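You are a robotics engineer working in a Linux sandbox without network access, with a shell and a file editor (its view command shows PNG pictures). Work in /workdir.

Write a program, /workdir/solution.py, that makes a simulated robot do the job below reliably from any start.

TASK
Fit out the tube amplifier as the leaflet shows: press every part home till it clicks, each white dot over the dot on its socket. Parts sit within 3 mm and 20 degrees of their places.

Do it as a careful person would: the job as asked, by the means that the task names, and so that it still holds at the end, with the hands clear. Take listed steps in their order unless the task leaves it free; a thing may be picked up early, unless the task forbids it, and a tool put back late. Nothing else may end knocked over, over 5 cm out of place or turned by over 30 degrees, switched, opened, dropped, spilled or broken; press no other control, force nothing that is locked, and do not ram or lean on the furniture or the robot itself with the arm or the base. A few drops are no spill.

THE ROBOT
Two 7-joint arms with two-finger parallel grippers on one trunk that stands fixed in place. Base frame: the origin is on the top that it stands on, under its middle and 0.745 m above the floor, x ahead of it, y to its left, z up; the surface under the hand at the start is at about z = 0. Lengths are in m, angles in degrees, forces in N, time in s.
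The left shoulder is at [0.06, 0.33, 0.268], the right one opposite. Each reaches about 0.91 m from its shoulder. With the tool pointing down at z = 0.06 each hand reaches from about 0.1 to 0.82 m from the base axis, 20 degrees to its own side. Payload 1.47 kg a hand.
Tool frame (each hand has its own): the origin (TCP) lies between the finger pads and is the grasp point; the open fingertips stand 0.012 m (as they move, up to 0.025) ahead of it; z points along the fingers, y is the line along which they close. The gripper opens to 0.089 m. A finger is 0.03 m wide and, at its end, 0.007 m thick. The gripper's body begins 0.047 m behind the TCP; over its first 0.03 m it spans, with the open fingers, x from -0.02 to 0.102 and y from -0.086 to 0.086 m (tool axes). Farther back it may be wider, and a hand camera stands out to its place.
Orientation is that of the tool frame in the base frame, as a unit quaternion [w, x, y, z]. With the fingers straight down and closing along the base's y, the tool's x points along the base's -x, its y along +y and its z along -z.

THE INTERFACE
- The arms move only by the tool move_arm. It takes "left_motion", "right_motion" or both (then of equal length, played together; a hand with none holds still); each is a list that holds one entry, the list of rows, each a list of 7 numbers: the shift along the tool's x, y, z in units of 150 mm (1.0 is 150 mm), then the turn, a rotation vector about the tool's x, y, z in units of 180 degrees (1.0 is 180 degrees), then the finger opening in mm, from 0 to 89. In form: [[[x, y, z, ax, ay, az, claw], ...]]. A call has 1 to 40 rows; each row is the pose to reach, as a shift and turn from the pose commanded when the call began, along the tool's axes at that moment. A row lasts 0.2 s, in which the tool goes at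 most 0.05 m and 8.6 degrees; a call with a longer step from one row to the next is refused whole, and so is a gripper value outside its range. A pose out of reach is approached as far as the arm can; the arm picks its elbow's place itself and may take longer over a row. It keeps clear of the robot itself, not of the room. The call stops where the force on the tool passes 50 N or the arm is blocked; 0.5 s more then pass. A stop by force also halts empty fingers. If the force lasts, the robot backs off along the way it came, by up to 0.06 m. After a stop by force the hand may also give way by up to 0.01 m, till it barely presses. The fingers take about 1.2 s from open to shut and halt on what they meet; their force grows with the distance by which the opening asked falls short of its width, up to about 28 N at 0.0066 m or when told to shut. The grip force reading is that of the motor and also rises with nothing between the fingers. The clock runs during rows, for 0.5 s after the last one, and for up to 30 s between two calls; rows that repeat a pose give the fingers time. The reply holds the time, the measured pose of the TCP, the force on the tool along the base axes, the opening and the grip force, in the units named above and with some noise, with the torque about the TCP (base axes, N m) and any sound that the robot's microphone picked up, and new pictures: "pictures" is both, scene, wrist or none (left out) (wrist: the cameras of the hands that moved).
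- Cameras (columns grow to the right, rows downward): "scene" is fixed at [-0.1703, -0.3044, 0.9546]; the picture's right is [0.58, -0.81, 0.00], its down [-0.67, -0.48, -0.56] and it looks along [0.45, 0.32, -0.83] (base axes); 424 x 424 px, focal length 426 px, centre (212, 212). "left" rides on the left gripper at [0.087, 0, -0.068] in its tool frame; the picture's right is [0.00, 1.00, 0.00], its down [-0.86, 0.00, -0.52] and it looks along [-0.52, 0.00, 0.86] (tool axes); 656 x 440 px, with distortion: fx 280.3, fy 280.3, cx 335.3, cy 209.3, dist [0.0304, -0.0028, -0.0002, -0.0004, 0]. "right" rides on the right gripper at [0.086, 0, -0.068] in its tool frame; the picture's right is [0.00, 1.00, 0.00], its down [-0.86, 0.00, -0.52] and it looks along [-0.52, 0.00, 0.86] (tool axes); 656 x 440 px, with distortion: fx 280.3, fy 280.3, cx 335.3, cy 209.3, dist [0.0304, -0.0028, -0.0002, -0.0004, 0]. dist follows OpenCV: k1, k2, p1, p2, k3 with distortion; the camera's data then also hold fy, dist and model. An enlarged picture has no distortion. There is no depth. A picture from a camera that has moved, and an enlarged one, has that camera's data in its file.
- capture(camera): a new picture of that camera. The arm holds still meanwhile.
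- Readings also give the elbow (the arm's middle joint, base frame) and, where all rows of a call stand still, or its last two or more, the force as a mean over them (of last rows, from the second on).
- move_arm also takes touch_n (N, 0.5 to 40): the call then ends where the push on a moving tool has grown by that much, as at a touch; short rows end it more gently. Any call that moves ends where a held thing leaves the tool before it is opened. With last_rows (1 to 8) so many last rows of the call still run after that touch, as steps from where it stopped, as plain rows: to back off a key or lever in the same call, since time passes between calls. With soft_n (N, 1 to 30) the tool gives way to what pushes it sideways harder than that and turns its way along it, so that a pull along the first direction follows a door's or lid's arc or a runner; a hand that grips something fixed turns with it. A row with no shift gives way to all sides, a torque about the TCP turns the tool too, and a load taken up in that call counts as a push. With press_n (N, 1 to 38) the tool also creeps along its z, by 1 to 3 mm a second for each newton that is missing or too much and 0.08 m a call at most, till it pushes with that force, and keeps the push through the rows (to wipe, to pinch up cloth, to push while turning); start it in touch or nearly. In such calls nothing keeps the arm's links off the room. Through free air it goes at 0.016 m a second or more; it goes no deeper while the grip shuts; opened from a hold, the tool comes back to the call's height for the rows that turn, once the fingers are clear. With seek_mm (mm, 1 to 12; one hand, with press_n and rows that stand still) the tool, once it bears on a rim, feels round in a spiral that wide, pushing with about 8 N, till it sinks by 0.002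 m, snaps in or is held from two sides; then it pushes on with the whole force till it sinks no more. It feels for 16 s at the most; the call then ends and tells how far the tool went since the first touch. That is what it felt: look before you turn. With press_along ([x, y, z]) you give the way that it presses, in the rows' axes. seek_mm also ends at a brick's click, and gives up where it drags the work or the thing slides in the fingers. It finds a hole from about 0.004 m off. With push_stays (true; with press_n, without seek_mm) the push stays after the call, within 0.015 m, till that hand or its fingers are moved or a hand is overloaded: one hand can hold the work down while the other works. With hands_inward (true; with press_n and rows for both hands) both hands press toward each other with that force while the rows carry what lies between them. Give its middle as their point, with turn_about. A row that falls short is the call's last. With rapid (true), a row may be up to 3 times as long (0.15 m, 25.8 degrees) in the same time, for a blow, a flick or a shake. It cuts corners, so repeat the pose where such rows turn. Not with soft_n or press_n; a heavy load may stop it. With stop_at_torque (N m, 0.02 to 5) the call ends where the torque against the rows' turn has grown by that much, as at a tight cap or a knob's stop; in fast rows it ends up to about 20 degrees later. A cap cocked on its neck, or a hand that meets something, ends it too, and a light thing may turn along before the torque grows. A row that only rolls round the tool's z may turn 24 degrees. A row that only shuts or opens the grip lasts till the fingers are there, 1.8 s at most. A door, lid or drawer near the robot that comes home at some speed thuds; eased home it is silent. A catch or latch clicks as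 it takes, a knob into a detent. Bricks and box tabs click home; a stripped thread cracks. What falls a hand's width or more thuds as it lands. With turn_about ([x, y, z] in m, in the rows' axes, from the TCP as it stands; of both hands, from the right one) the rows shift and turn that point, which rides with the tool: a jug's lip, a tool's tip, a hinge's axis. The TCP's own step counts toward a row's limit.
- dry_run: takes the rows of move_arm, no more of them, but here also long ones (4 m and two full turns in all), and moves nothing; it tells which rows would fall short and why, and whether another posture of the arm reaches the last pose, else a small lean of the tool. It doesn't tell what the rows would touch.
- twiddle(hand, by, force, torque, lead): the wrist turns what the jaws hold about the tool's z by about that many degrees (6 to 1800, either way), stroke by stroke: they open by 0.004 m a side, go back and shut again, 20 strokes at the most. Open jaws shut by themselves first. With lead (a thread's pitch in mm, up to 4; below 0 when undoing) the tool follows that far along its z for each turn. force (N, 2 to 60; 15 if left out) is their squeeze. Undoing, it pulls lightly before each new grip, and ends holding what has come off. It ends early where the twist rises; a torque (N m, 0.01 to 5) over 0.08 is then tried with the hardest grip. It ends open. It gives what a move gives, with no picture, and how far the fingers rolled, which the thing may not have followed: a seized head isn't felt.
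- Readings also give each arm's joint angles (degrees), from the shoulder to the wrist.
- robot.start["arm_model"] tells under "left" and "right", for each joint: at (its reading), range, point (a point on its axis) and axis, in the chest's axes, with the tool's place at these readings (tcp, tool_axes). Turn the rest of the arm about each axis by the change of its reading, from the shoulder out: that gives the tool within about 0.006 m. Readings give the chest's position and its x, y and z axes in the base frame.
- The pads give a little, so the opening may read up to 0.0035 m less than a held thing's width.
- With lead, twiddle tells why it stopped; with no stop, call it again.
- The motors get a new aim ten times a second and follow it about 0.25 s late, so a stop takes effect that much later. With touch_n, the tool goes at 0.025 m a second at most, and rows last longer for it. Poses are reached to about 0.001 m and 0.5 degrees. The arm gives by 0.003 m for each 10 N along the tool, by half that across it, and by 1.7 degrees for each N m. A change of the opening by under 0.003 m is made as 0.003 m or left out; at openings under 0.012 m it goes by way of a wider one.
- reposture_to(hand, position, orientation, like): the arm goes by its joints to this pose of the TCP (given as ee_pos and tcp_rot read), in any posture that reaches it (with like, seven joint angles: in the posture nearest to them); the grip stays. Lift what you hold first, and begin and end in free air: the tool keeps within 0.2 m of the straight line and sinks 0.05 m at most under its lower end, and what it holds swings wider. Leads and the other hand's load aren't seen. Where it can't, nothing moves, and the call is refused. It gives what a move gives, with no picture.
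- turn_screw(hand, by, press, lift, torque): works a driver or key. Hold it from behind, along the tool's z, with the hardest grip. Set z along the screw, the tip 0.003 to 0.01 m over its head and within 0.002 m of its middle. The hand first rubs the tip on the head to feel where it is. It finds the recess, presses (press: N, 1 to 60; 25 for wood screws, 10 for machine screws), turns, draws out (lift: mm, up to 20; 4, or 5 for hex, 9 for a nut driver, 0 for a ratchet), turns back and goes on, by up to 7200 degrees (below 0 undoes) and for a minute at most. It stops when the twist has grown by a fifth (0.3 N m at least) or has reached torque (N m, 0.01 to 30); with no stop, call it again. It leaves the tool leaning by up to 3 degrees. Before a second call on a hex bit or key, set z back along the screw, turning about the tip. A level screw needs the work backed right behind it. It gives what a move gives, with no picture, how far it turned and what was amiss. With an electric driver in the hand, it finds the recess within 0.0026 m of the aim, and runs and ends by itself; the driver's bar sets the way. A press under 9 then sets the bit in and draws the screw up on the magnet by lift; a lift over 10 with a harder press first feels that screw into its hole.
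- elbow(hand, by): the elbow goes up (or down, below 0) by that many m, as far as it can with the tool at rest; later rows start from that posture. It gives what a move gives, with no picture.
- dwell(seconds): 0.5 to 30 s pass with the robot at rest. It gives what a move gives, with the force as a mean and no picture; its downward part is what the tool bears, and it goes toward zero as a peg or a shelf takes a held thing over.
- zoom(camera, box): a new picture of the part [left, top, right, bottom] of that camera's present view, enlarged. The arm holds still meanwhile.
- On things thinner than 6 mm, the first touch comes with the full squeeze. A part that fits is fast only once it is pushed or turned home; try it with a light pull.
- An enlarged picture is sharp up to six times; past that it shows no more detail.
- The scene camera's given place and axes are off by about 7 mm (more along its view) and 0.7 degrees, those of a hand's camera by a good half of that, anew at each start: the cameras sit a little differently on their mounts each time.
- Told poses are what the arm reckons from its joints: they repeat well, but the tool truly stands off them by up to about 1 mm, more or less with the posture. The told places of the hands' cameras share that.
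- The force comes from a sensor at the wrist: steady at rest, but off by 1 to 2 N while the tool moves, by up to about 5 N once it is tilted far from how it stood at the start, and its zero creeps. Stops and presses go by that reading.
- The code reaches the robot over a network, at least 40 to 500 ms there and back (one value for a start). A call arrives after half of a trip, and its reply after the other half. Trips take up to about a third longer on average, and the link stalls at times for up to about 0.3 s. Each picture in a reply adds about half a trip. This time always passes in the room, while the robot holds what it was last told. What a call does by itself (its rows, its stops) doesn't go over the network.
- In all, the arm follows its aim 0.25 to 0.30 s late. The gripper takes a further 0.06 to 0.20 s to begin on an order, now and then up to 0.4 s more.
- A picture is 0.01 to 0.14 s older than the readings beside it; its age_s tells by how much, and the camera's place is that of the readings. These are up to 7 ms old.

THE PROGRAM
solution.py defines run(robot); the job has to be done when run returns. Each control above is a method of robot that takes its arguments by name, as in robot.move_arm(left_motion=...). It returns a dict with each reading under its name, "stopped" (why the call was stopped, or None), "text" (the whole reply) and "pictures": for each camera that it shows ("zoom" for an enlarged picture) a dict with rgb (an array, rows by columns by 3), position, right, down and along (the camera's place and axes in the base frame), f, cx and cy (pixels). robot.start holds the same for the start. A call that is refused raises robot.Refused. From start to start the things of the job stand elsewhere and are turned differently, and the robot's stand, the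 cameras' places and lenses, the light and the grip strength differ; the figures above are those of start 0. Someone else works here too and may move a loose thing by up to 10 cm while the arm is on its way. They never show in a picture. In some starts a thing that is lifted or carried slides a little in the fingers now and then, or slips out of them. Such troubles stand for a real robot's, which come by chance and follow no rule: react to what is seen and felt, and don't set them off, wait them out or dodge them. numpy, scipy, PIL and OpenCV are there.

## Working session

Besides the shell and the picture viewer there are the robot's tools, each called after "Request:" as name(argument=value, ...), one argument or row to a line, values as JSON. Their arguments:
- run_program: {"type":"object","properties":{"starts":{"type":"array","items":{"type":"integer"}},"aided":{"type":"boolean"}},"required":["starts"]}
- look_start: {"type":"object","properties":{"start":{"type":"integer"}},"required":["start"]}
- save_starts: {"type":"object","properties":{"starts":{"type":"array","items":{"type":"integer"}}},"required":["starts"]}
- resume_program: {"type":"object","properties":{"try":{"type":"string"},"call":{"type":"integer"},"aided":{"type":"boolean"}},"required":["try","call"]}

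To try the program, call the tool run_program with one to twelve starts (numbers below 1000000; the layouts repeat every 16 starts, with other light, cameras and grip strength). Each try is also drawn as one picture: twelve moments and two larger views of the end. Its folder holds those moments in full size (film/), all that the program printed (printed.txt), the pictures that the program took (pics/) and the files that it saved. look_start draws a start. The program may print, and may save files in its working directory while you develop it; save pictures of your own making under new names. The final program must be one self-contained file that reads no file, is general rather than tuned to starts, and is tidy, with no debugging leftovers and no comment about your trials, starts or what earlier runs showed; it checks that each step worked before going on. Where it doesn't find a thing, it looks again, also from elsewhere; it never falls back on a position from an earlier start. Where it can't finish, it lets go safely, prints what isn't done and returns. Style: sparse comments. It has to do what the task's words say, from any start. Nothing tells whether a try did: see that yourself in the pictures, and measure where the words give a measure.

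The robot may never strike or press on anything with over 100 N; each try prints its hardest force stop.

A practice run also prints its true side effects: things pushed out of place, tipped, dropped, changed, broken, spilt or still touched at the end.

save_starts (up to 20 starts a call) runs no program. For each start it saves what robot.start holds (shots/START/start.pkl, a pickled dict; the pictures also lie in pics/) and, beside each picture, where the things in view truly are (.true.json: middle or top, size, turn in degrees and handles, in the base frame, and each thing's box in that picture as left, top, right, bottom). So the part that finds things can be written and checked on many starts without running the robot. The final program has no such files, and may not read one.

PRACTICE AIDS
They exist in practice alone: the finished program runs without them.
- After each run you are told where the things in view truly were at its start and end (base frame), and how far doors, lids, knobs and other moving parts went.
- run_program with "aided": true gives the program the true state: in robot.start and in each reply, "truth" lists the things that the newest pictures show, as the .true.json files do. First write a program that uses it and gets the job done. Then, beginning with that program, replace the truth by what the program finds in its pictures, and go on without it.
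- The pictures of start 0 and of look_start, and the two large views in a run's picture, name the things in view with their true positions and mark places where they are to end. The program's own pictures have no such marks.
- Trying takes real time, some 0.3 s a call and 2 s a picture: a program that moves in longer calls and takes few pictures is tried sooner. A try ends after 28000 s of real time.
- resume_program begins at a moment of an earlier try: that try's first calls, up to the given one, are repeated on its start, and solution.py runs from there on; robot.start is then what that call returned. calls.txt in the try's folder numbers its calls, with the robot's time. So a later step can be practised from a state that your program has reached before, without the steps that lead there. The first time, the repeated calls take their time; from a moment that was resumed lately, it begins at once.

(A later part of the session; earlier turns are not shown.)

Request:
run_program(
  starts=[225,226,228,230,231,232,233,234,235,236],
  aided=true,
)

```text
start 225: the program ran to its end; ended at 2272 s after 1436 calls; force stops 0; side effects: none; picture: runs/043_start225/film.png
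truly, at the start (base frame, m): tube amplifier chassis middle [0.282, 0.137, 0.059], turned -91.0 degrees; black power tube middle [0.577, 0.525, 0.016], turned -179.0 degrees; black power tube middle [0.42, 0.488, 0.06], turned -115.0 degrees; black power tube middle [0.417, 0.38, 0.037], turned 90.0 degrees; black power tube middle [0.501, 0.392, 0.017], turned -23.0 degrees; brown rectifier tube middle [0.295, 0.356, 0.029], turned 11.0 degrees; blue capacitor middle [0.335, 0.535, 0.048], turned -68.0 degrees; blue capacitor middle [0.289, 0.521, 0.026], turned 20.0 degrees; small radio tube middle [0.306, -0.19, 0.021], turned -176.0 degrees; tube shield middle [0.569, -0.201, 0.014], turned 179.0 degrees; small radio tube middle [0.459, -0.003, 0.011], turned -1.0 degrees; tube shield middle [0.347, -0.109, 0.024], turned -55.0 degrees; small radio tube middle [0.39, -0.118, 0.021], turned 180.0 degrees; tube shield middle [0.344, -0.26, 0.024], turned -56.0 degrees; amplifier knob middle [0.227, -0.135, 0.019], turned -179.0 degrees; amplifier knob middle [0.276, -0.126, 0.019], turned 170.0 degrees
truly, at the end (base frame, m): tube amplifier chassis middle [0.282, 0.137, 0.059], turned -91.0 degrees; black power tube middle [0.288, 0.029, 0.094], turned -88.0 degrees; black power tube middle [0.291, 0.245, 0.094], turned -89.0 degrees; black power tube middle [0.29, 0.193, 0.094], turned -91.0 degrees; black power tube middle [0.289, 0.081, 0.094], turned -89.0 degrees; brown rectifier tube middle [0.29, 0.137, 0.099], turned -93.0 degrees; blue capacitor middle [0.236, 0.028, 0.082], turned -89.0 degrees; blue capacitor middle [0.238, 0.247, 0.082], turned -92.0 degrees; tube shield middle [0.242, 0.137, 0.077], turned 82.0 degrees; tube shield middle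 [0.242, 0.192, 0.077], turned 16.0 degrees; tube shield middle [0.241, 0.082, 0.077], turned 99.0 degrees; amplifier knob middle [0.199, 0.083, 0.057], turned -128.0 degrees; amplifier knob middle [0.2, 0.193, 0.057], turned -77.0 degrees; amplifier knob middle [0.2, 0.138, 0.057], turned 74.0 degrees; pilot lamp jewel middle [0.195, 0.028, 0.057], turned -93.0 degrees; first tube amplifier parts board middle [0.336, 0.455, 0.011], turned -90.0 degrees
cpu 95 t 2272 MB 263 clicked xxxxxxxxxxxxxxxxx

start 226: the program ran to its end; ended at 1781 s after 1221 calls; force stops 0; side effects: none; picture: runs/043_start226/film.png
truly, at the start (base frame, m): tube amplifier chassis middle [0.315, -0.05, 0.059], turned -90.0 degrees; black power tube middle [0.416, 0.376, 0.06], turned -80.0 degrees; black power tube middle [0.414, 0.257, 0.036], turned 95.0 degrees; black power tube middle [0.322, 0.148, 0.026], turned 90.0 degrees; black power tube middle [0.28, 0.224, 0.026], turned -167.0 degrees; brown rectifier tube middle [0.524, 0.283, 0.019], turned -18.0 degrees; blue capacitor middle [0.549, 0.186, 0.017], turned 141.0 degrees; blue capacitor middle [0.267, 0.344, 0.027], turned 118.0 degrees; small radio tube middle [0.456, -0.297, 0.02], turned -151.0 degrees; tube shield middle [0.289, -0.229, 0.024], turned 108.0 degrees; small radio tube middle [0.422, -0.23, 0.02], turned -127.0 degrees; tube shield middle [0.293, -0.304, 0.024], turned 98.0 degrees; small radio tube middle [0.466, -0.247, 0.02], turned 33.0 degrees; tube shield middle [0.335, -0.356, 0.024], turned 104.0 degrees; amplifier knob middle [0.198, -0.245, 0.019], turned -147.0 degrees; amplifier knob middle [0.229, -0.317, 0.019], turned -21.0 degrees
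truly, at the end (base frame, m): tube amplifier chassis middle [0.315, -0.05, 0.059], turned -90.0 degrees; black power tube middle [0.323, 0.058, 0.094], turned -90.0 degrees; black power tube middle [0.323, -0.158, 0.094], turned -92.0 degrees; black power tube middle [0.323, -0.106, 0.094], turned -83.0 degrees; black power tube middle [0.323, 0.006, 0.094], turned -95.0 degrees; brown rectifier tube middle [0.323, -0.05, 0.099], turned -90.0 degrees; blue capacitor middle [0.271, 0.06, 0.082], turned -92.0 degrees; blue capacitor middle [0.271, -0.16, 0.082], turned -86.0 degrees; tube shield middle [0.275, 0.005, 0.077], turned 6.0 degrees; tube shield middle [0.275, -0.05, 0.077], turned 39.0 degrees; tube shield middle [0.275, -0.105, 0.077], turned 24.0 degrees; amplifier knob middle [0.233, -0.05, 0.057], turned 105.0 degrees; amplifier knob middle [0.233, 0.005, 0.057], turned -145.0 degrees; amplifier knob middle [0.233, -0.105, 0.057], turned 74.0 degrees; pilot lamp jewel middle [0.23, -0.16, 0.057], turned -77.0 degrees; second tube amplifier parts board middle [0.335, -0.355, 0.011], turned -90.0 degrees
cpu 92 t 1781 MB 260 clicked xxxxxxxxxxxxxxxxx

start 228: the program ran to its end; ended at 2074 s after 1346 calls; force stops 0; side effects: none; picture: runs/043_start228/film.png
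truly, at the start (base frame, m): tube amplifier chassis middle [0.21, 0.125, 0.059], turned -174.0 degrees; black power tube middle [0.411, 0.505, 0.026], turned -177.0 degrees; black power tube middle [0.365, 0.433, 0.06], turned -117.0 degrees; black power tube middle [0.502, 0.42, 0.016], turned -168.0 degrees; black power tube middle [0.36, 0.301, 0.06], turned -98.0 degrees; brown rectifier tube middle [0.231, 0.431, 0.029], turned -159.0 degrees; blue capacitor middle [0.224, 0.332, 0.027], turned 164.0 degrees; small radio tube middle [0.419, -0.138, 0.02], turned -180.0 degrees; tube shield middle [0.244, -0.179, 0.024], turned -162.0 degrees; small radio tube middle [0.292, 0.01, 0.01], turned 95.0 degrees; tube shield middle [0.321, -0.302, 0.024], turned -38.0 degrees; small radio tube middle [0.31, -0.204, 0.02], turned 167.0 degrees; tube shield middle [0.249, -0.333, 0.024], turned 22.0 degrees; amplifier knob middle [0.128, -0.11, 0.012], turned 109.0 degrees; amplifier knob middle [0.175, -0.205, 0.019], turned 177.0 degrees; amplifier knob middle [0.101, -0.215, 0.009], turned -97.0 degrees
truly, at the end (base frame, m): tube amplifier chassis middle [0.21, 0.125, 0.059], turned -174.0 degrees; black power tube middle [0.267, 0.123, 0.094], turned -171.0 degrees; black power tube middle [0.103, 0.105, 0.094], turned -174.0 degrees; black power tube middle [0.155, 0.111, 0.094], turned -163.0 degrees; black power tube middle [0.318, 0.129, 0.094], turned -177.0 degrees; brown rectifier tube middle [0.211, 0.117, 0.099], turned -172.0 degrees; blue capacitor middle [0.314, 0.18, 0.082], turned -173.0 degrees; blue capacitor middle [0.096, 0.157, 0.082], turned -171.0 degrees; tube shield middle [0.26, 0.171, 0.077], turned -134.0 degrees; tube shield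 middle [0.151, 0.159, 0.077], turned -92.0 degrees; tube shield middle [0.206, 0.165, 0.077], turned -145.0 degrees; amplifier knob middle [0.201, 0.206, 0.057], turned 78.0 degrees; amplifier knob middle [0.256, 0.212, 0.057], turned 144.0 degrees; amplifier knob middle [0.146, 0.2, 0.057], turned 30.0 degrees; pilot lamp jewel middle [0.092, 0.198, 0.057], turned -129.0 degrees; first tube amplifier parts board middle [0.279, 0.403, 0.011], turned -92.0 degrees
cpu 213 t 2074 MB 255 clicked xxxxxxxxxxxxxxxxx

start 230: the program ran to its end; ended at 1877 s after 1220 calls; force stops 0; side effects: none; picture: runs/043_start230/film.png
truly, at the start (base frame, m): tube amplifier chassis middle [0.283, 0.053, 0.059], turned -92.0 degrees; black power tube middle [0.367, 0.46, 0.06], turned -85.0 degrees; black power tube middle [0.556, 0.287, 0.016], turned -15.0 degrees; black power tube middle [0.318, 0.294, 0.058], turned -47.0 degrees; black power tube middle [0.459, 0.17, 0.016], turned -88.0 degrees; brown rectifier tube middle [0.493, 0.427, 0.019], turned 155.0 degrees; blue capacitor middle [0.281, 0.445, 0.048], turned -71.0 degrees; blue capacitor middle [0.509, 0.316, 0.016], turned -42.0 degrees; small radio tube middle [0.36, -0.112, 0.017], turned 54.0 degrees; tube shield middle [0.46, -0.222, 0.024], turned -5.0 degrees; small radio tube middle [0.49, -0.31, 0.015], turned -45.0 degrees; tube shield middle [0.378, -0.278, 0.024], turned 12.0 degrees; small radio tube middle [0.469, -0.154, 0.02], turned 80.0 degrees; tube shield middle [0.31, -0.31, 0.024], turned -4.0 degrees; amplifier knob middle [0.237, -0.141, 0.019], turned 31.0 degrees; amplifier knob middle [0.162, -0.256, 0.009], turned -44.0 degrees
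truly, at the end (base frame, m): tube amplifier chassis middle [0.283, 0.053, 0.059], turned -92.0 degrees; black power tube middle [0.288, -0.055, 0.094], turned -94.0 degrees; black power tube middle [0.289, -0.003, 0.094], turned -96.0 degrees; black power tube middle [0.294, 0.161, 0.094], turned -98.0 degrees; black power tube middle [0.292, 0.109, 0.094], turned -96.0 degrees; brown rectifier tube middle [0.291, 0.053, 0.099], turned -99.0 degrees; blue capacitor middle [0.242, 0.164, 0.082], turned -100.0 degrees; blue capacitor middle [0.236, -0.056, 0.082], turned -93.0 degrees; tube shield middle [0.241, -0.001, 0.077], turned 80.0 degrees; tube shield middle [0.243, 0.054, 0.077], turned 87.0 degrees; tube shield middle [0.244, 0.109, 0.077], turned 90.0 degrees; amplifier knob middle [0.201, 0.055, 0.057], turned -88.0 degrees; amplifier knob middle [0.202, 0.11, 0.057], turned -22.0 degrees; amplifier knob middle [0.199, 0.0, 0.057], turned -121.0 degrees; pilot lamp jewel middle [0.195, -0.055, 0.057], turned -173.0 degrees; first tube amplifier parts board middle [0.277, 0.365, 0.011], turned -93.0 degrees
cpu 81 t 1877 MB 265 clicked xxxxxxxxxxxxxxxxx

start 231: the program ran to its end; ended at 2257 s after 1357 calls; force stops 0; side effects: none; picture: runs/043_start231/film.png
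truly, at the start (base frame, m): tube amplifier chassis middle [0.238, 0.006, 0.059], turned -90.0 degrees; black power tube middle [0.528, 0.298, 0.016], turned -1.0 degrees; black power tube middle [0.245, 0.348, 0.026], turned -5.0 degrees; black power tube middle [0.33, 0.238, 0.026], turned -6.0 degrees; black power tube middle [0.222, 0.42, 0.026], turned 111.0 degrees; blue capacitor middle [0.439, 0.393, 0.024], turned 1.0 degrees; blue capacitor middle [0.269, 0.178, 0.027], turned 92.0 degrees; small radio tube middle [0.294, -0.162, 0.017], turned 122.0 degrees; tube shield middle [0.474, -0.306, 0.014], turned -11.0 degrees; small radio tube middle [0.349, -0.158, 0.016], turned 49.0 degrees; tube shield middle [0.439, -0.414, 0.021], turned -1.0 degrees; small radio tube middle [0.251, -0.282, 0.02], turned -169.0 degrees; tube shield middle [0.281, -0.341, 0.024], turned -177.0 degrees; amplifier knob middle [0.22, -0.226, 0.019], turned 139.0 degrees; amplifier knob middle [0.174, -0.233, 0.019], turned -72.0 degrees; amplifier knob middle [0.213, -0.35, 0.019], turned 78.0 degrees
truly, at the end (base frame, m): tube amplifier chassis middle [0.238, 0.006, 0.059], turned -90.0 degrees; black power tube middle [0.247, -0.102, 0.094], turned -90.0 degrees; black power tube middle [0.245, 0.062, 0.094], turned -91.0 degrees; black power tube middle [0.246, -0.05, 0.094], turned -91.0 degrees; black power tube middle [0.245, 0.114, 0.094], turned -91.0 degrees; brown rectifier tube middle [0.246, 0.006, 0.099], turned -90.0 degrees; blue capacitor middle [0.195, -0.105, 0.082], turned -90.0 degrees; blue capacitor middle [0.193, 0.115, 0.082], turned -90.0 degrees; tube shield middle [0.197, 0.06, 0.077], turned -60.0 degrees; tube shield middle [0.198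, 0.005, 0.077], turned 121.0 degrees; tube shield middle [0.198, -0.05, 0.077], turned 178.0 degrees; amplifier knob middle [0.156, 0.005, 0.057], turned 20.0 degrees; amplifier knob middle [0.155, 0.06, 0.057], turned 136.0 degrees; amplifier knob middle [0.156, -0.05, 0.057], turned 154.0 degrees; pilot lamp jewel middle [0.154, -0.105, 0.057], turned 67.0 degrees; first tube amplifier parts board middle [0.285, 0.305, 0.011], turned -90.0 degrees
cpu 96 t 2257 MB 268 clicked xxxxxxxxxxxxxxxxx

start 232: the program ran to its end; ended at 2414 s after 1472 calls; force stops 0; side effects: ta jewel is still touched; picture: runs/043_start232/film.png
truly, at the start (base frame, m): tube amplifier chassis middle [0.206, -0.033, 0.059], turned 180.0 degrees; black power tube middle [0.224, 0.184, 0.026], turned 52.0 degrees; black power tube middle [0.369, 0.317, 0.037], turned -96.0 degrees; black power tube middle [0.224, 0.09, 0.016], turned -92.0 degrees; black power tube middle [0.366, 0.157, 0.06], turned -98.0 degrees; brown rectifier tube middle [0.18, 0.268, 0.029], turned -89.0 degrees; blue capacitor middle [0.228, 0.375, 0.027], turned -109.0 degrees; blue capacitor middle [0.387, 0.065, 0.017], turned -99.0 degrees; small radio tube middle [0.34, -0.351, 0.021], turned -1.0 degrees; tube shield middle [0.416, -0.465, 0.024], turned 108.0 degrees; small radio tube middle [0.273, -0.159, 0.011], turned -56.0 degrees; tube shield middle [0.185, -0.173, 0.014], turned -32.0 degrees; small radio tube middle [0.253, -0.341, 0.02], turned -23.0 degrees; tube shield middle [0.249, -0.455, 0.024], turned -114.0 degrees; pilot lamp jewel middle [0.213, 0.328, 0.019], turned 79.0 degrees; tube amplifier leaflet middle [0.545, -0.05, 0.133], turned -90.0 degrees
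truly, at the end (base frame, m): tube amplifier chassis middle [0.206, -0.033, 0.059], turned 180.0 degrees; black power tube middle [0.098, -0.041, 0.094], turned -179.0 degrees; black power tube middle [0.15, -0.041, 0.094], turned -178.0 degrees; black power tube middle [0.262, -0.042, 0.094], turned -177.0 degrees; black power tube middle [0.314, -0.042, 0.094], turned 179.0 degrees; brown rectifier tube middle [0.206, -0.041, 0.099], turned -176.0 degrees; blue capacitor middle [0.316, 0.01, 0.082], turned 178.0 degrees; blue capacitor middle [0.096, 0.011, 0.082], turned 177.0 degrees; tube shield middle [0.206, 0.007, 0.077], turned 122.0 degrees; small radio tube middle [0.151, 0.007, 0.077], turned -170.0 degrees; tube shield middle [0.151, 0.007, 0.077], turned 152.0 degrees; small radio tube middle [0.206, 0.007, 0.077], turned -165.0 degrees; tube shield middle [0.261, 0.006, 0.077], turned 144.0 degrees; amplifier knob middle [0.207, 0.049, 0.057], turned -19.0 degrees; amplifier knob middle [0.152, 0.049, 0.057], turned 145.0 degrees; amplifier knob middle [0.262, 0.048, 0.057], turned -170.0 degrees
cpu 251 t 2414 MB 268 clicked xxxxxxxxxxxxxxxx.

start 233: the program ran to its end; ended at 1781 s after 1235 calls; force stops 0; side effects: none; picture: runs/043_start233/film.png
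truly, at the start (base frame, m): tube amplifier chassis middle [0.315, 0.15, 0.059], turned -90.0 degrees; black power tube middle [0.399, 0.699, 0.016], turned 62.0 degrees; black power tube middle [0.561, 0.637, 0.016], turned -150.0 degrees; black power tube middle [0.58, 0.547, 0.016], turned 35.0 degrees; black power tube middle [0.448, 0.28, 0.015], turned -133.0 degrees; brown rectifier tube middle [0.274, 0.489, 0.029], turned -60.0 degrees; blue capacitor middle [0.277, 0.577, 0.027], turned 63.0 degrees; blue capacitor middle [0.38, 0.372, 0.027], turned 20.0 degrees; small radio tube middle [0.457, -0.063, 0.021], turned 174.0 degrees; tube shield middle [0.467, -0.161, 0.024], turned -19.0 degrees; small radio tube middle [0.512, -0.294, 0.011], turned 149.0 degrees; tube shield middle [0.371, -0.143, 0.024], turned -145.0 degrees; small radio tube middle [0.389, -0.274, 0.02], turned -154.0 degrees; tube shield middle [0.366, -0.215, 0.024], turned -122.0 degrees; amplifier knob middle [0.277, -0.123, 0.019], turned 120.0 degrees; amplifier knob middle [0.262, -0.191, 0.019], turned 13.0 degrees
truly, at the end (base frame, m): tube amplifier chassis middle [0.315, 0.15, 0.059], turned -90.0 degrees; black power tube middle [0.323, 0.042, 0.094], turned -94.0 degrees; black power tube middle [0.323, 0.258, 0.094], turned -93.0 degrees; black power tube middle [0.323, 0.094, 0.094], turned -90.0 degrees; black power tube middle [0.323, 0.206, 0.094], turned -90.0 degrees; brown rectifier tube middle [0.323, 0.15, 0.099], turned -90.0 degrees; blue capacitor middle [0.271, 0.039, 0.082], turned -92.0 degrees; blue capacitor middle [0.271, 0.26, 0.082], turned -90.0 degrees; tube shield middle [0.275, 0.095, 0.077], turned -125.0 degrees; tube shield middle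 [0.275, 0.205, 0.077], turned 115.0 degrees; tube shield middle [0.275, 0.15, 0.077], turned -105.0 degrees; amplifier knob middle [0.233, 0.205, 0.057], turned -99.0 degrees; amplifier knob middle [0.233, 0.15, 0.057], turned 18.0 degrees; amplifier knob middle [0.233, 0.095, 0.057], turned -99.0 degrees; pilot lamp jewel middle [0.23, 0.04, 0.057], turned -51.0 degrees; first tube amplifier parts board middle [0.335, 0.455, 0.011], turned -90.0 degrees
cpu 82 t 1781 MB 263 clicked xxxxxxxxxxxxxxxxx

start 234: the program ran to its end; ended at 1985 s after 1356 calls; force stops 0; side effects: none; picture: runs/043_start234/film.png
truly, at the start (base frame, m): tube amplifier chassis middle [0.251, -0.005, 0.059], turned -92.0 degrees; black power tube middle [0.325, 0.218, 0.025], turned -177.0 degrees; black power tube middle [0.537, 0.299, 0.016], turned 15.0 degrees; black power tube middle [0.503, 0.497, 0.016], turned -141.0 degrees; black power tube middle [0.461, 0.231, 0.02], turned 84.0 degrees; brown rectifier tube middle [0.225, 0.347, 0.029], turned 161.0 degrees; blue capacitor middle [0.236, 0.593, 0.017], turned -85.0 degrees; blue capacitor middle [0.328, 0.343, 0.026], turned 5.0 degrees; small radio tube middle [0.335, -0.187, 0.02], turned 116.0 degrees; tube shield middle [0.227, -0.246, 0.024], turned -157.0 degrees; small radio tube middle [0.4, -0.391, 0.02], turned 178.0 degrees; tube shield middle [0.264, -0.416, 0.024], turned 4.0 degrees; small radio tube middle [0.41, -0.318, 0.02], turned -162.0 degrees; tube shield middle [0.31, -0.254, 0.024], turned -135.0 degrees; amplifier knob middle [0.167, -0.247, 0.019], turned -132.0 degrees; amplifier knob middle [0.23, -0.184, 0.019], turned 130.0 degrees
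truly, at the end (base frame, m): tube amplifier chassis middle [0.251, -0.005, 0.059], turned -92.0 degrees; black power tube middle [0.258, -0.061, 0.094], turned -87.0 degrees; black power tube middle [0.256, -0.113, 0.094], turned -89.0 degrees; black power tube middle [0.263, 0.103, 0.094], turned -91.0 degrees; black power tube middle [0.261, 0.051, 0.094], turned -91.0 degrees; brown rectifier tube middle [0.259, -0.005, 0.099], turned -94.0 degrees; blue capacitor middle [0.204, -0.114, 0.082], turned -92.0 degrees; blue capacitor middle [0.211, 0.106, 0.082], turned -92.0 degrees; tube shield middle [0.213, 0.051, 0.077], turned -163.0 degrees; tube shield middle [0.211, -0.004, 0.077], turned 103.0 degrees; tube shield middle [0.21, -0.059, 0.077], turned -20.0 degrees; amplifier knob middle [0.171, 0.053, 0.057], turned 61.0 degrees; amplifier knob middle [0.169, -0.002, 0.057], turned 21.0 degrees; amplifier knob middle [0.168, -0.057, 0.057], turned -109.0 degrees; pilot lamp jewel middle [0.163, -0.112, 0.057], turned 9.0 degrees; first tube amplifier parts board middle [0.285, 0.305, 0.011], turned -90.0 degrees
cpu 85 t 1984 MB 261 clicked xxxxxxxxxxxxxxxxx

start 235: the program ran to its end; ended at 2171 s after 1328 calls; force stops 0; side effects: none; picture: runs/043_start235/film.png
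truly, at the start (base frame, m): tube amplifier chassis middle [0.236, 0.108, 0.059], turned 2.0 degrees; black power tube middle [0.244, 0.365, 0.025], turned 2.0 degrees; black power tube middle [0.228, 0.455, 0.026], turned 152.0 degrees; black power tube middle [0.37, 0.372, 0.06], turned -60.0 degrees; black power tube middle [0.414, 0.237, 0.015], turned -45.0 degrees; brown rectifier tube middle [0.488, 0.489, 0.019], turned 136.0 degrees; blue capacitor middle [0.328, 0.5, 0.027], turned -2.0 degrees; blue capacitor middle [0.324, 0.404, 0.026], turned -179.0 degrees; small radio tube middle [0.407, -0.25, 0.02], turned -11.0 degrees; tube shield middle [0.297, -0.221, 0.024], turned -1.0 degrees; small radio tube middle [0.327, -0.28, 0.02], turned 149.0 degrees; tube shield middle [0.334, -0.066, 0.024], turned -6.0 degrees; small radio tube middle [0.451, -0.163, 0.01], turned 4.0 degrees; tube shield middle [0.226, -0.176, 0.024], turned -167.0 degrees; amplifier knob middle [0.172, -0.176, 0.019], turned 37.0 degrees; amplifier knob middle [0.164, -0.088, 0.019], turned -102.0 degrees
truly, at the end (base frame, m): tube amplifier chassis middle [0.236, 0.108, 0.059], turned 2.0 degrees; black power tube middle [0.292, 0.118, 0.094], turned 2.0 degrees; black power tube middle [0.18, 0.114, 0.094], turned 0.0 degrees; black power tube middle [0.128, 0.112, 0.094], turned -1.0 degrees; black power tube middle [0.344, 0.12, 0.094], turned 4.0 degrees; brown rectifier tube middle [0.236, 0.116, 0.099], turned 2.0 degrees; blue capacitor middle [0.348, 0.068, 0.082], turned 0.0 degrees; blue capacitor middle [0.128, 0.06, 0.082], turned 0.0 degrees; tube shield middle [0.238, 0.068, 0.077], turned -173.0 degrees; tube shield middle [0.293, 0.07, 0.077], turned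 157.0 degrees; tube shield middle [0.183, 0.066, 0.077], turned -157.0 degrees; amplifier knob middle [0.294, 0.028, 0.057], turned 151.0 degrees; amplifier knob middle [0.184, 0.024, 0.057], turned 176.0 degrees; amplifier knob middle [0.239, 0.026, 0.057], turned -58.0 degrees; pilot lamp jewel middle [0.349, 0.027, 0.057], turned 28.0 degrees; first tube amplifier parts board middle [0.285, 0.405, 0.011], turned -90.0 degrees
cpu 90 t 2171 MB 260 clicked xxxxxxxxxxxxxxxxx

start 236: the program ran to its end; ended at 2170 s after 1304 calls; force stops 0; side effects: none; picture: runs/043_start236/film.png
truly, at the start (base frame, m): tube amplifier chassis middle [0.265, 0.1, 0.059], turned -90.0 degrees; black power tube middle [0.482, 0.474, 0.016], turned 132.0 degrees; black power tube middle [0.515, 0.412, 0.016], turned 177.0 degrees; black power tube middle [0.243, 0.273, 0.026], turned 10.0 degrees; black power tube middle [0.428, 0.237, 0.016], turned -22.0 degrees; brown rectifier tube middle [0.187, 0.39, 0.029], turned -86.0 degrees; blue capacitor middle [0.23, 0.452, 0.026], turned -169.0 degrees; blue capacitor middle [0.352, 0.358, 0.038], turned -98.0 degrees; small radio tube middle [0.397, -0.325, 0.02], turned 142.0 degrees; tube shield middle [0.242, -0.13, 0.024], turned 154.0 degrees; small radio tube middle [0.249, -0.074, 0.02], turned -134.0 degrees; tube shield middle [0.333, -0.071, 0.024], turned 20.0 degrees; small radio tube middle [0.237, -0.202, 0.021], turned -96.0 degrees; tube shield middle [0.314, -0.118, 0.024], turned 73.0 degrees; amplifier knob middle [0.12, -0.137, 0.009], turned -5.0 degrees; amplifier knob middle [0.193, -0.078, 0.019], turned 75.0 degrees
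truly, at the end (base frame, m): tube amplifier chassis middle [0.265, 0.1, 0.059], turned -90.0 degrees; black power tube middle [0.273, -0.008, 0.094], turned -89.0 degrees; black power tube middle [0.273, 0.208, 0.094], turned -90.0 degrees; black power tube middle [0.273, 0.156, 0.094], turned -88.0 degrees; black power tube middle [0.273, 0.044, 0.094], turned -86.0 degrees; brown rectifier tube middle [0.273, 0.1, 0.099], turned -91.0 degrees; blue capacitor middle [0.221, 0.21, 0.082], turned -87.0 degrees; blue capacitor middle [0.221, -0.01, 0.082], turned -93.0 degrees; tube shield middle [0.225, 0.155, 0.077], turned -62.0 degrees; tube shield middle [0.225, 0.045, 0.077], turned -154.0 degrees; tube shield middle [0.225, 0.1, 0.077], turned 144.0 degrees; amplifier knob middle [0.183, 0.045, 0.057], turned 10.0 degrees; amplifier knob middle [0.183, 0.1, 0.057], turned -123.0 degrees; amplifier knob middle [0.183, 0.155, 0.057], turned 124.0 degrees; pilot lamp jewel middle [0.18, -0.01, 0.057], turned 8.0 degrees; first tube amplifier parts board middle [0.285, 0.405, 0.011], turned -90.0 degrees
cpu 108 t 2169 MB 258 clicked xxxxxxxxxxxxxxxxx
```

```bash
cd /workdir; cp tmp/final042.py solution.py; tail -n 60 runs/043_start232/log.txt | cut -c1-220
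```

```text
[1446 2396s] set_down right
[1447 2398s]     short right [212. 234. 195.] goal [212. 234. 208.] turn 0 q [array([-36.,  -9.,  -1., 108.,  -0.,  81., -45.]), array([ 37.,  32.,  49.,  90., -26.,  69.,  30.])] F [0.2 0.7 0.2]
[1447 2398s]     travel right [212. 234. 195.] goal [ 343. -568.  340.] [-0. -0. -1.] q [ 37.  32.  49.  90. -26.  69.  30.]
[1447 2398s] ** Setback: the right hand stopped short
[1447 2398s] set_down right
[1448 2399s]     short right [212. 234. 195.] goal [212. 234. 208.] turn 0 q [array([-36.,  -9.,  -1., 108.,  -0.,  81., -45.]), array([ 37.,  32.,  49.,  90., -26.,  69.,  30.])] F [0.2 0.7 0.2]
[1448 2399s]     travel right [212. 234. 195.] goal [ 343. -568.  340.] [-0. -0. -1.] q [ 37.  32.  49.  90. -26.  69.  30.]
[1448 2399s] ** Setback: the right hand stopped short
[1448 2399s] set_down right
[1449 2400s]     short right [212. 234. 195.] goal [212. 234. 208.] turn 0 q [array([-36.,  -9.,  -1., 108.,  -0.,  81., -45.]), array([ 37.,  32.,  49.,  90., -26.,  69.,  30.])] F [0.2 0.6 0.1]
[1449 2400s]     travel right [212. 234. 195.] goal [ 343. -568.  340.] [-0. -0. -1.] q [ 37.  32.  49.  90. -26.  69.  30.]
[1449 2400s] ** Setback: the right hand stopped short
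[1449 2400s] set_down right
[1450 2401s]     short right [212. 234. 195.] goal [212. 234. 208.] turn 0 q [array([-36.,  -9.,  -1., 108.,  -0.,  81., -45.]), array([ 37.,  32.,  49.,  90., -26.,  69.,  30.])] F [0.2 0.7 0.2]
[1450 2401s]     travel right [212. 234. 195.] goal [ 343. -568.  340.] [-0. -0. -1.] q [ 37.  32.  49.  90. -26.  69.  30.]
[1450 2401s] ** Setback: the right hand stopped short
[1450 2401s] set_down right
[1451 2402s]     short right [212. 234. 195.] goal [212. 234. 208.] turn 0 q [array([-36.,  -9.,  -1., 108.,  -0.,  81., -45.]), array([ 37.,  32.,  49.,  90., -26.,  69.,  30.])] F [0.2 0.6 0.3]
[1451 2402s]     travel right [212. 234. 195.] goal [ 343. -568.  340.] [-0. -0. -1.] q [ 37.  32.  49.  90. -26.  69.  30.]
[1451 2402s] ** Setback: the right hand stopped short
[1451 2402s] set_down right
[1452 2403s]     short right [212. 234. 195.] goal [212. 234. 208.] turn 0 q [array([-36.,  -9.,  -1., 108.,  -0.,  81., -45.]), array([ 37.,  32.,  49.,  90., -26.,  69.,  30.])] F [0.3 0.7 0.2]
[1452 2403s]     travel right [212. 234. 195.] goal [ 343. -568.  340.] [-0. -0. -1.] q [ 37.  32.  49.  90. -26.  69.  30.]
[1452 2403s] ** Setback: the right hand stopped short
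[1452 2403s] set_down right
[1453 2404s]     short right [212. 234. 195.] goal [212. 234. 208.] turn 0 q [array([-36.,  -9.,  -1., 108.,  -0.,  81., -45.]), array([ 37.,  32.,  49.,  90., -26.,  69.,  30.])] F [0.2 0.7 0.2]
[1453 2404s]     travel right [212. 234. 195.] goal [ 343. -568.  340.] [-0. -0. -1.] q [ 37.  32.  49.  90. -26.  69.  30.]
[1453 2404s] ** Setback: the right hand stopped short
[1453 2404s] set_down right
[1454 2405s]     short right [212. 234. 195.] goal [212. 234. 208.] turn 0 q [array([-36.,  -9.,  -1., 108.,  -0.,  81., -45.]), array([ 37.,  32.,  49.,  90., -26.,  69.,  30.])] F [0.2 0.7 0.2]
[1454 2405s]     travel right [212. 234. 195.] goal [ 343. -568.  340.] [-0. -0. -1.] q [ 37.  32.  49.  90. -26.  69.  30.]
[1454 2405s] ** Setback: the right hand stopped short
[1454 2405s] set_down right
[1455 2406s]     short right [212. 234. 195.] goal [212. 234. 208.] turn 0 q [array([-36.,  -9.,  -1., 108.,  -0.,  81., -45.]), array([ 37.,  32.,  49.,  90., -26.,  69.,  30.])] F [0.3 0.7 0.2]
[1455 2406s]     travel right [212. 234. 195.] goal [ 343. -568.  340.] [-0. -0. -1.] q [ 37.  32.  49.  90. -26.  69.  30.]
[1455 2406s] ** Setback: the right hand stopped short
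[1455 2406s] set_down right
[1456 2408s]     short right [212. 234. 195.] goal [212. 234. 208.] turn 0 q [array([-36.,  -9.,  -1., 108.,  -0.,  81., -45.]), array([ 37.,  32.,  49.,  90., -26.,  69.,  30.])] F [0.2 0.7 0.2]
[1456 2408s]     travel right [212. 234. 195.] goal [ 343. -568.  340.] [-0. -0. -1.] q [ 37.  32.  49.  90. -26.  69.  30.]
[1456 2408s] ** Setback: the right hand stopped short
[1456 2408s] set_down right
[1457 2409s]     short right [212. 234. 195.] goal [212. 234. 208.] turn 0 q [array([-36.,  -9.,  -1., 108.,  -0.,  81., -45.]), array([ 37.,  32.,  49.,  90., -26.,  69.,  30.])] F [0.1 0.8 0.2]
[1457 2409s]     travel right [212. 234. 195.] goal [ 343. -568.  340.] [-0. -0. -1.] q [ 37.  32.  49.  90. -26.  69.  30.]
[1457 2409s] ** Setback: the right hand stopped short
[1457 2409s] set_down right
[1458 2410s]     short right [212. 234. 195.] goal [212. 234. 208.] turn 0 q [array([-36.,  -9.,  -1., 108.,  -0.,  81., -45.]), array([ 37.,  32.,  49.,  90., -26.,  69.,  30.])] F [0.1 0.6 0.2]
[1458 2410s]     travel right [212. 234. 195.] goal [ 343. -568.  340.] [-0. -0. -1.] q [ 37.  32.  49.  90. -26.  69.  30.]
[1458 2410s] ** Setback: the right hand stopped short
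[1458 2410s] set_down right
[1459 2411s]     short right [212. 234. 195.] goal [212. 234. 208.] turn 0 q [array([-36.,  -9.,  -1., 108.,  -0.,  81., -45.]), array([ 37.,  32.,  49.,  90., -26.,  69.,  30.])] F [0.3 0.7 0.2]
[1459 2411s]     travel right [212. 234. 195.] goal [ 343. -568.  340.] [-0. -0. -1.] q [ 37.  32.  49.  90. -26.  69.  30.]
[1459 2411s] ** Setback: the right hand stopped short
[1459 2411s] set_down right
[1460 2412s]     short right [212. 234. 195.] goal [212. 234. 208.] turn 0 q [array([-36.,  -9.,  -1., 108.,  -0.,  81., -45.]), array([ 37.,  32.,  49.,  90., -26.,  69.,  30.])] F [0.2 0.7 0.3]
[1460 2412s]     travel right [212. 234. 195.] goal [ 343. -568.  340.] [-0. -0. -1.] q [ 37.  32.  49.  90. -26.  69.  30.]
[1460 2412s] ** Setback: the right hand stopped short
[1461 2413s]     short right [212. 234. 195.] goal [212. 234. 208.] turn 0 q [array([-36.,  -9.,  -1., 108.,  -0.,  81., -45.]), array([ 37.,  32.,  49.,  90., -26.,  69.,  30.])] F [0.3 0.6 0.2]
[1461 2413s]     travel right [212. 234. 195.] goal [ 343. -568.  340.] [-0. -0. -1.] q [ 37.  32.  49.  90. -26.  69.  30.]
[1462 2414s]     short right [212. 234. 195.] goal [212. 234. 208.] turn 0 q [array([-36.,  -9.,  -1., 108.,  -0.,  81., -45.]), array([ 37.,  32.,  49.,  90., -26.,  69.,  30.])] F [0.2 0.7 0.3]
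[1462 2414s]     travel right [212. 234. 195.] goal [ 343. -568.  340.] [-0. -0. -1.] q [ 37.  32.  49.  90. -26.  69.  30.]
```

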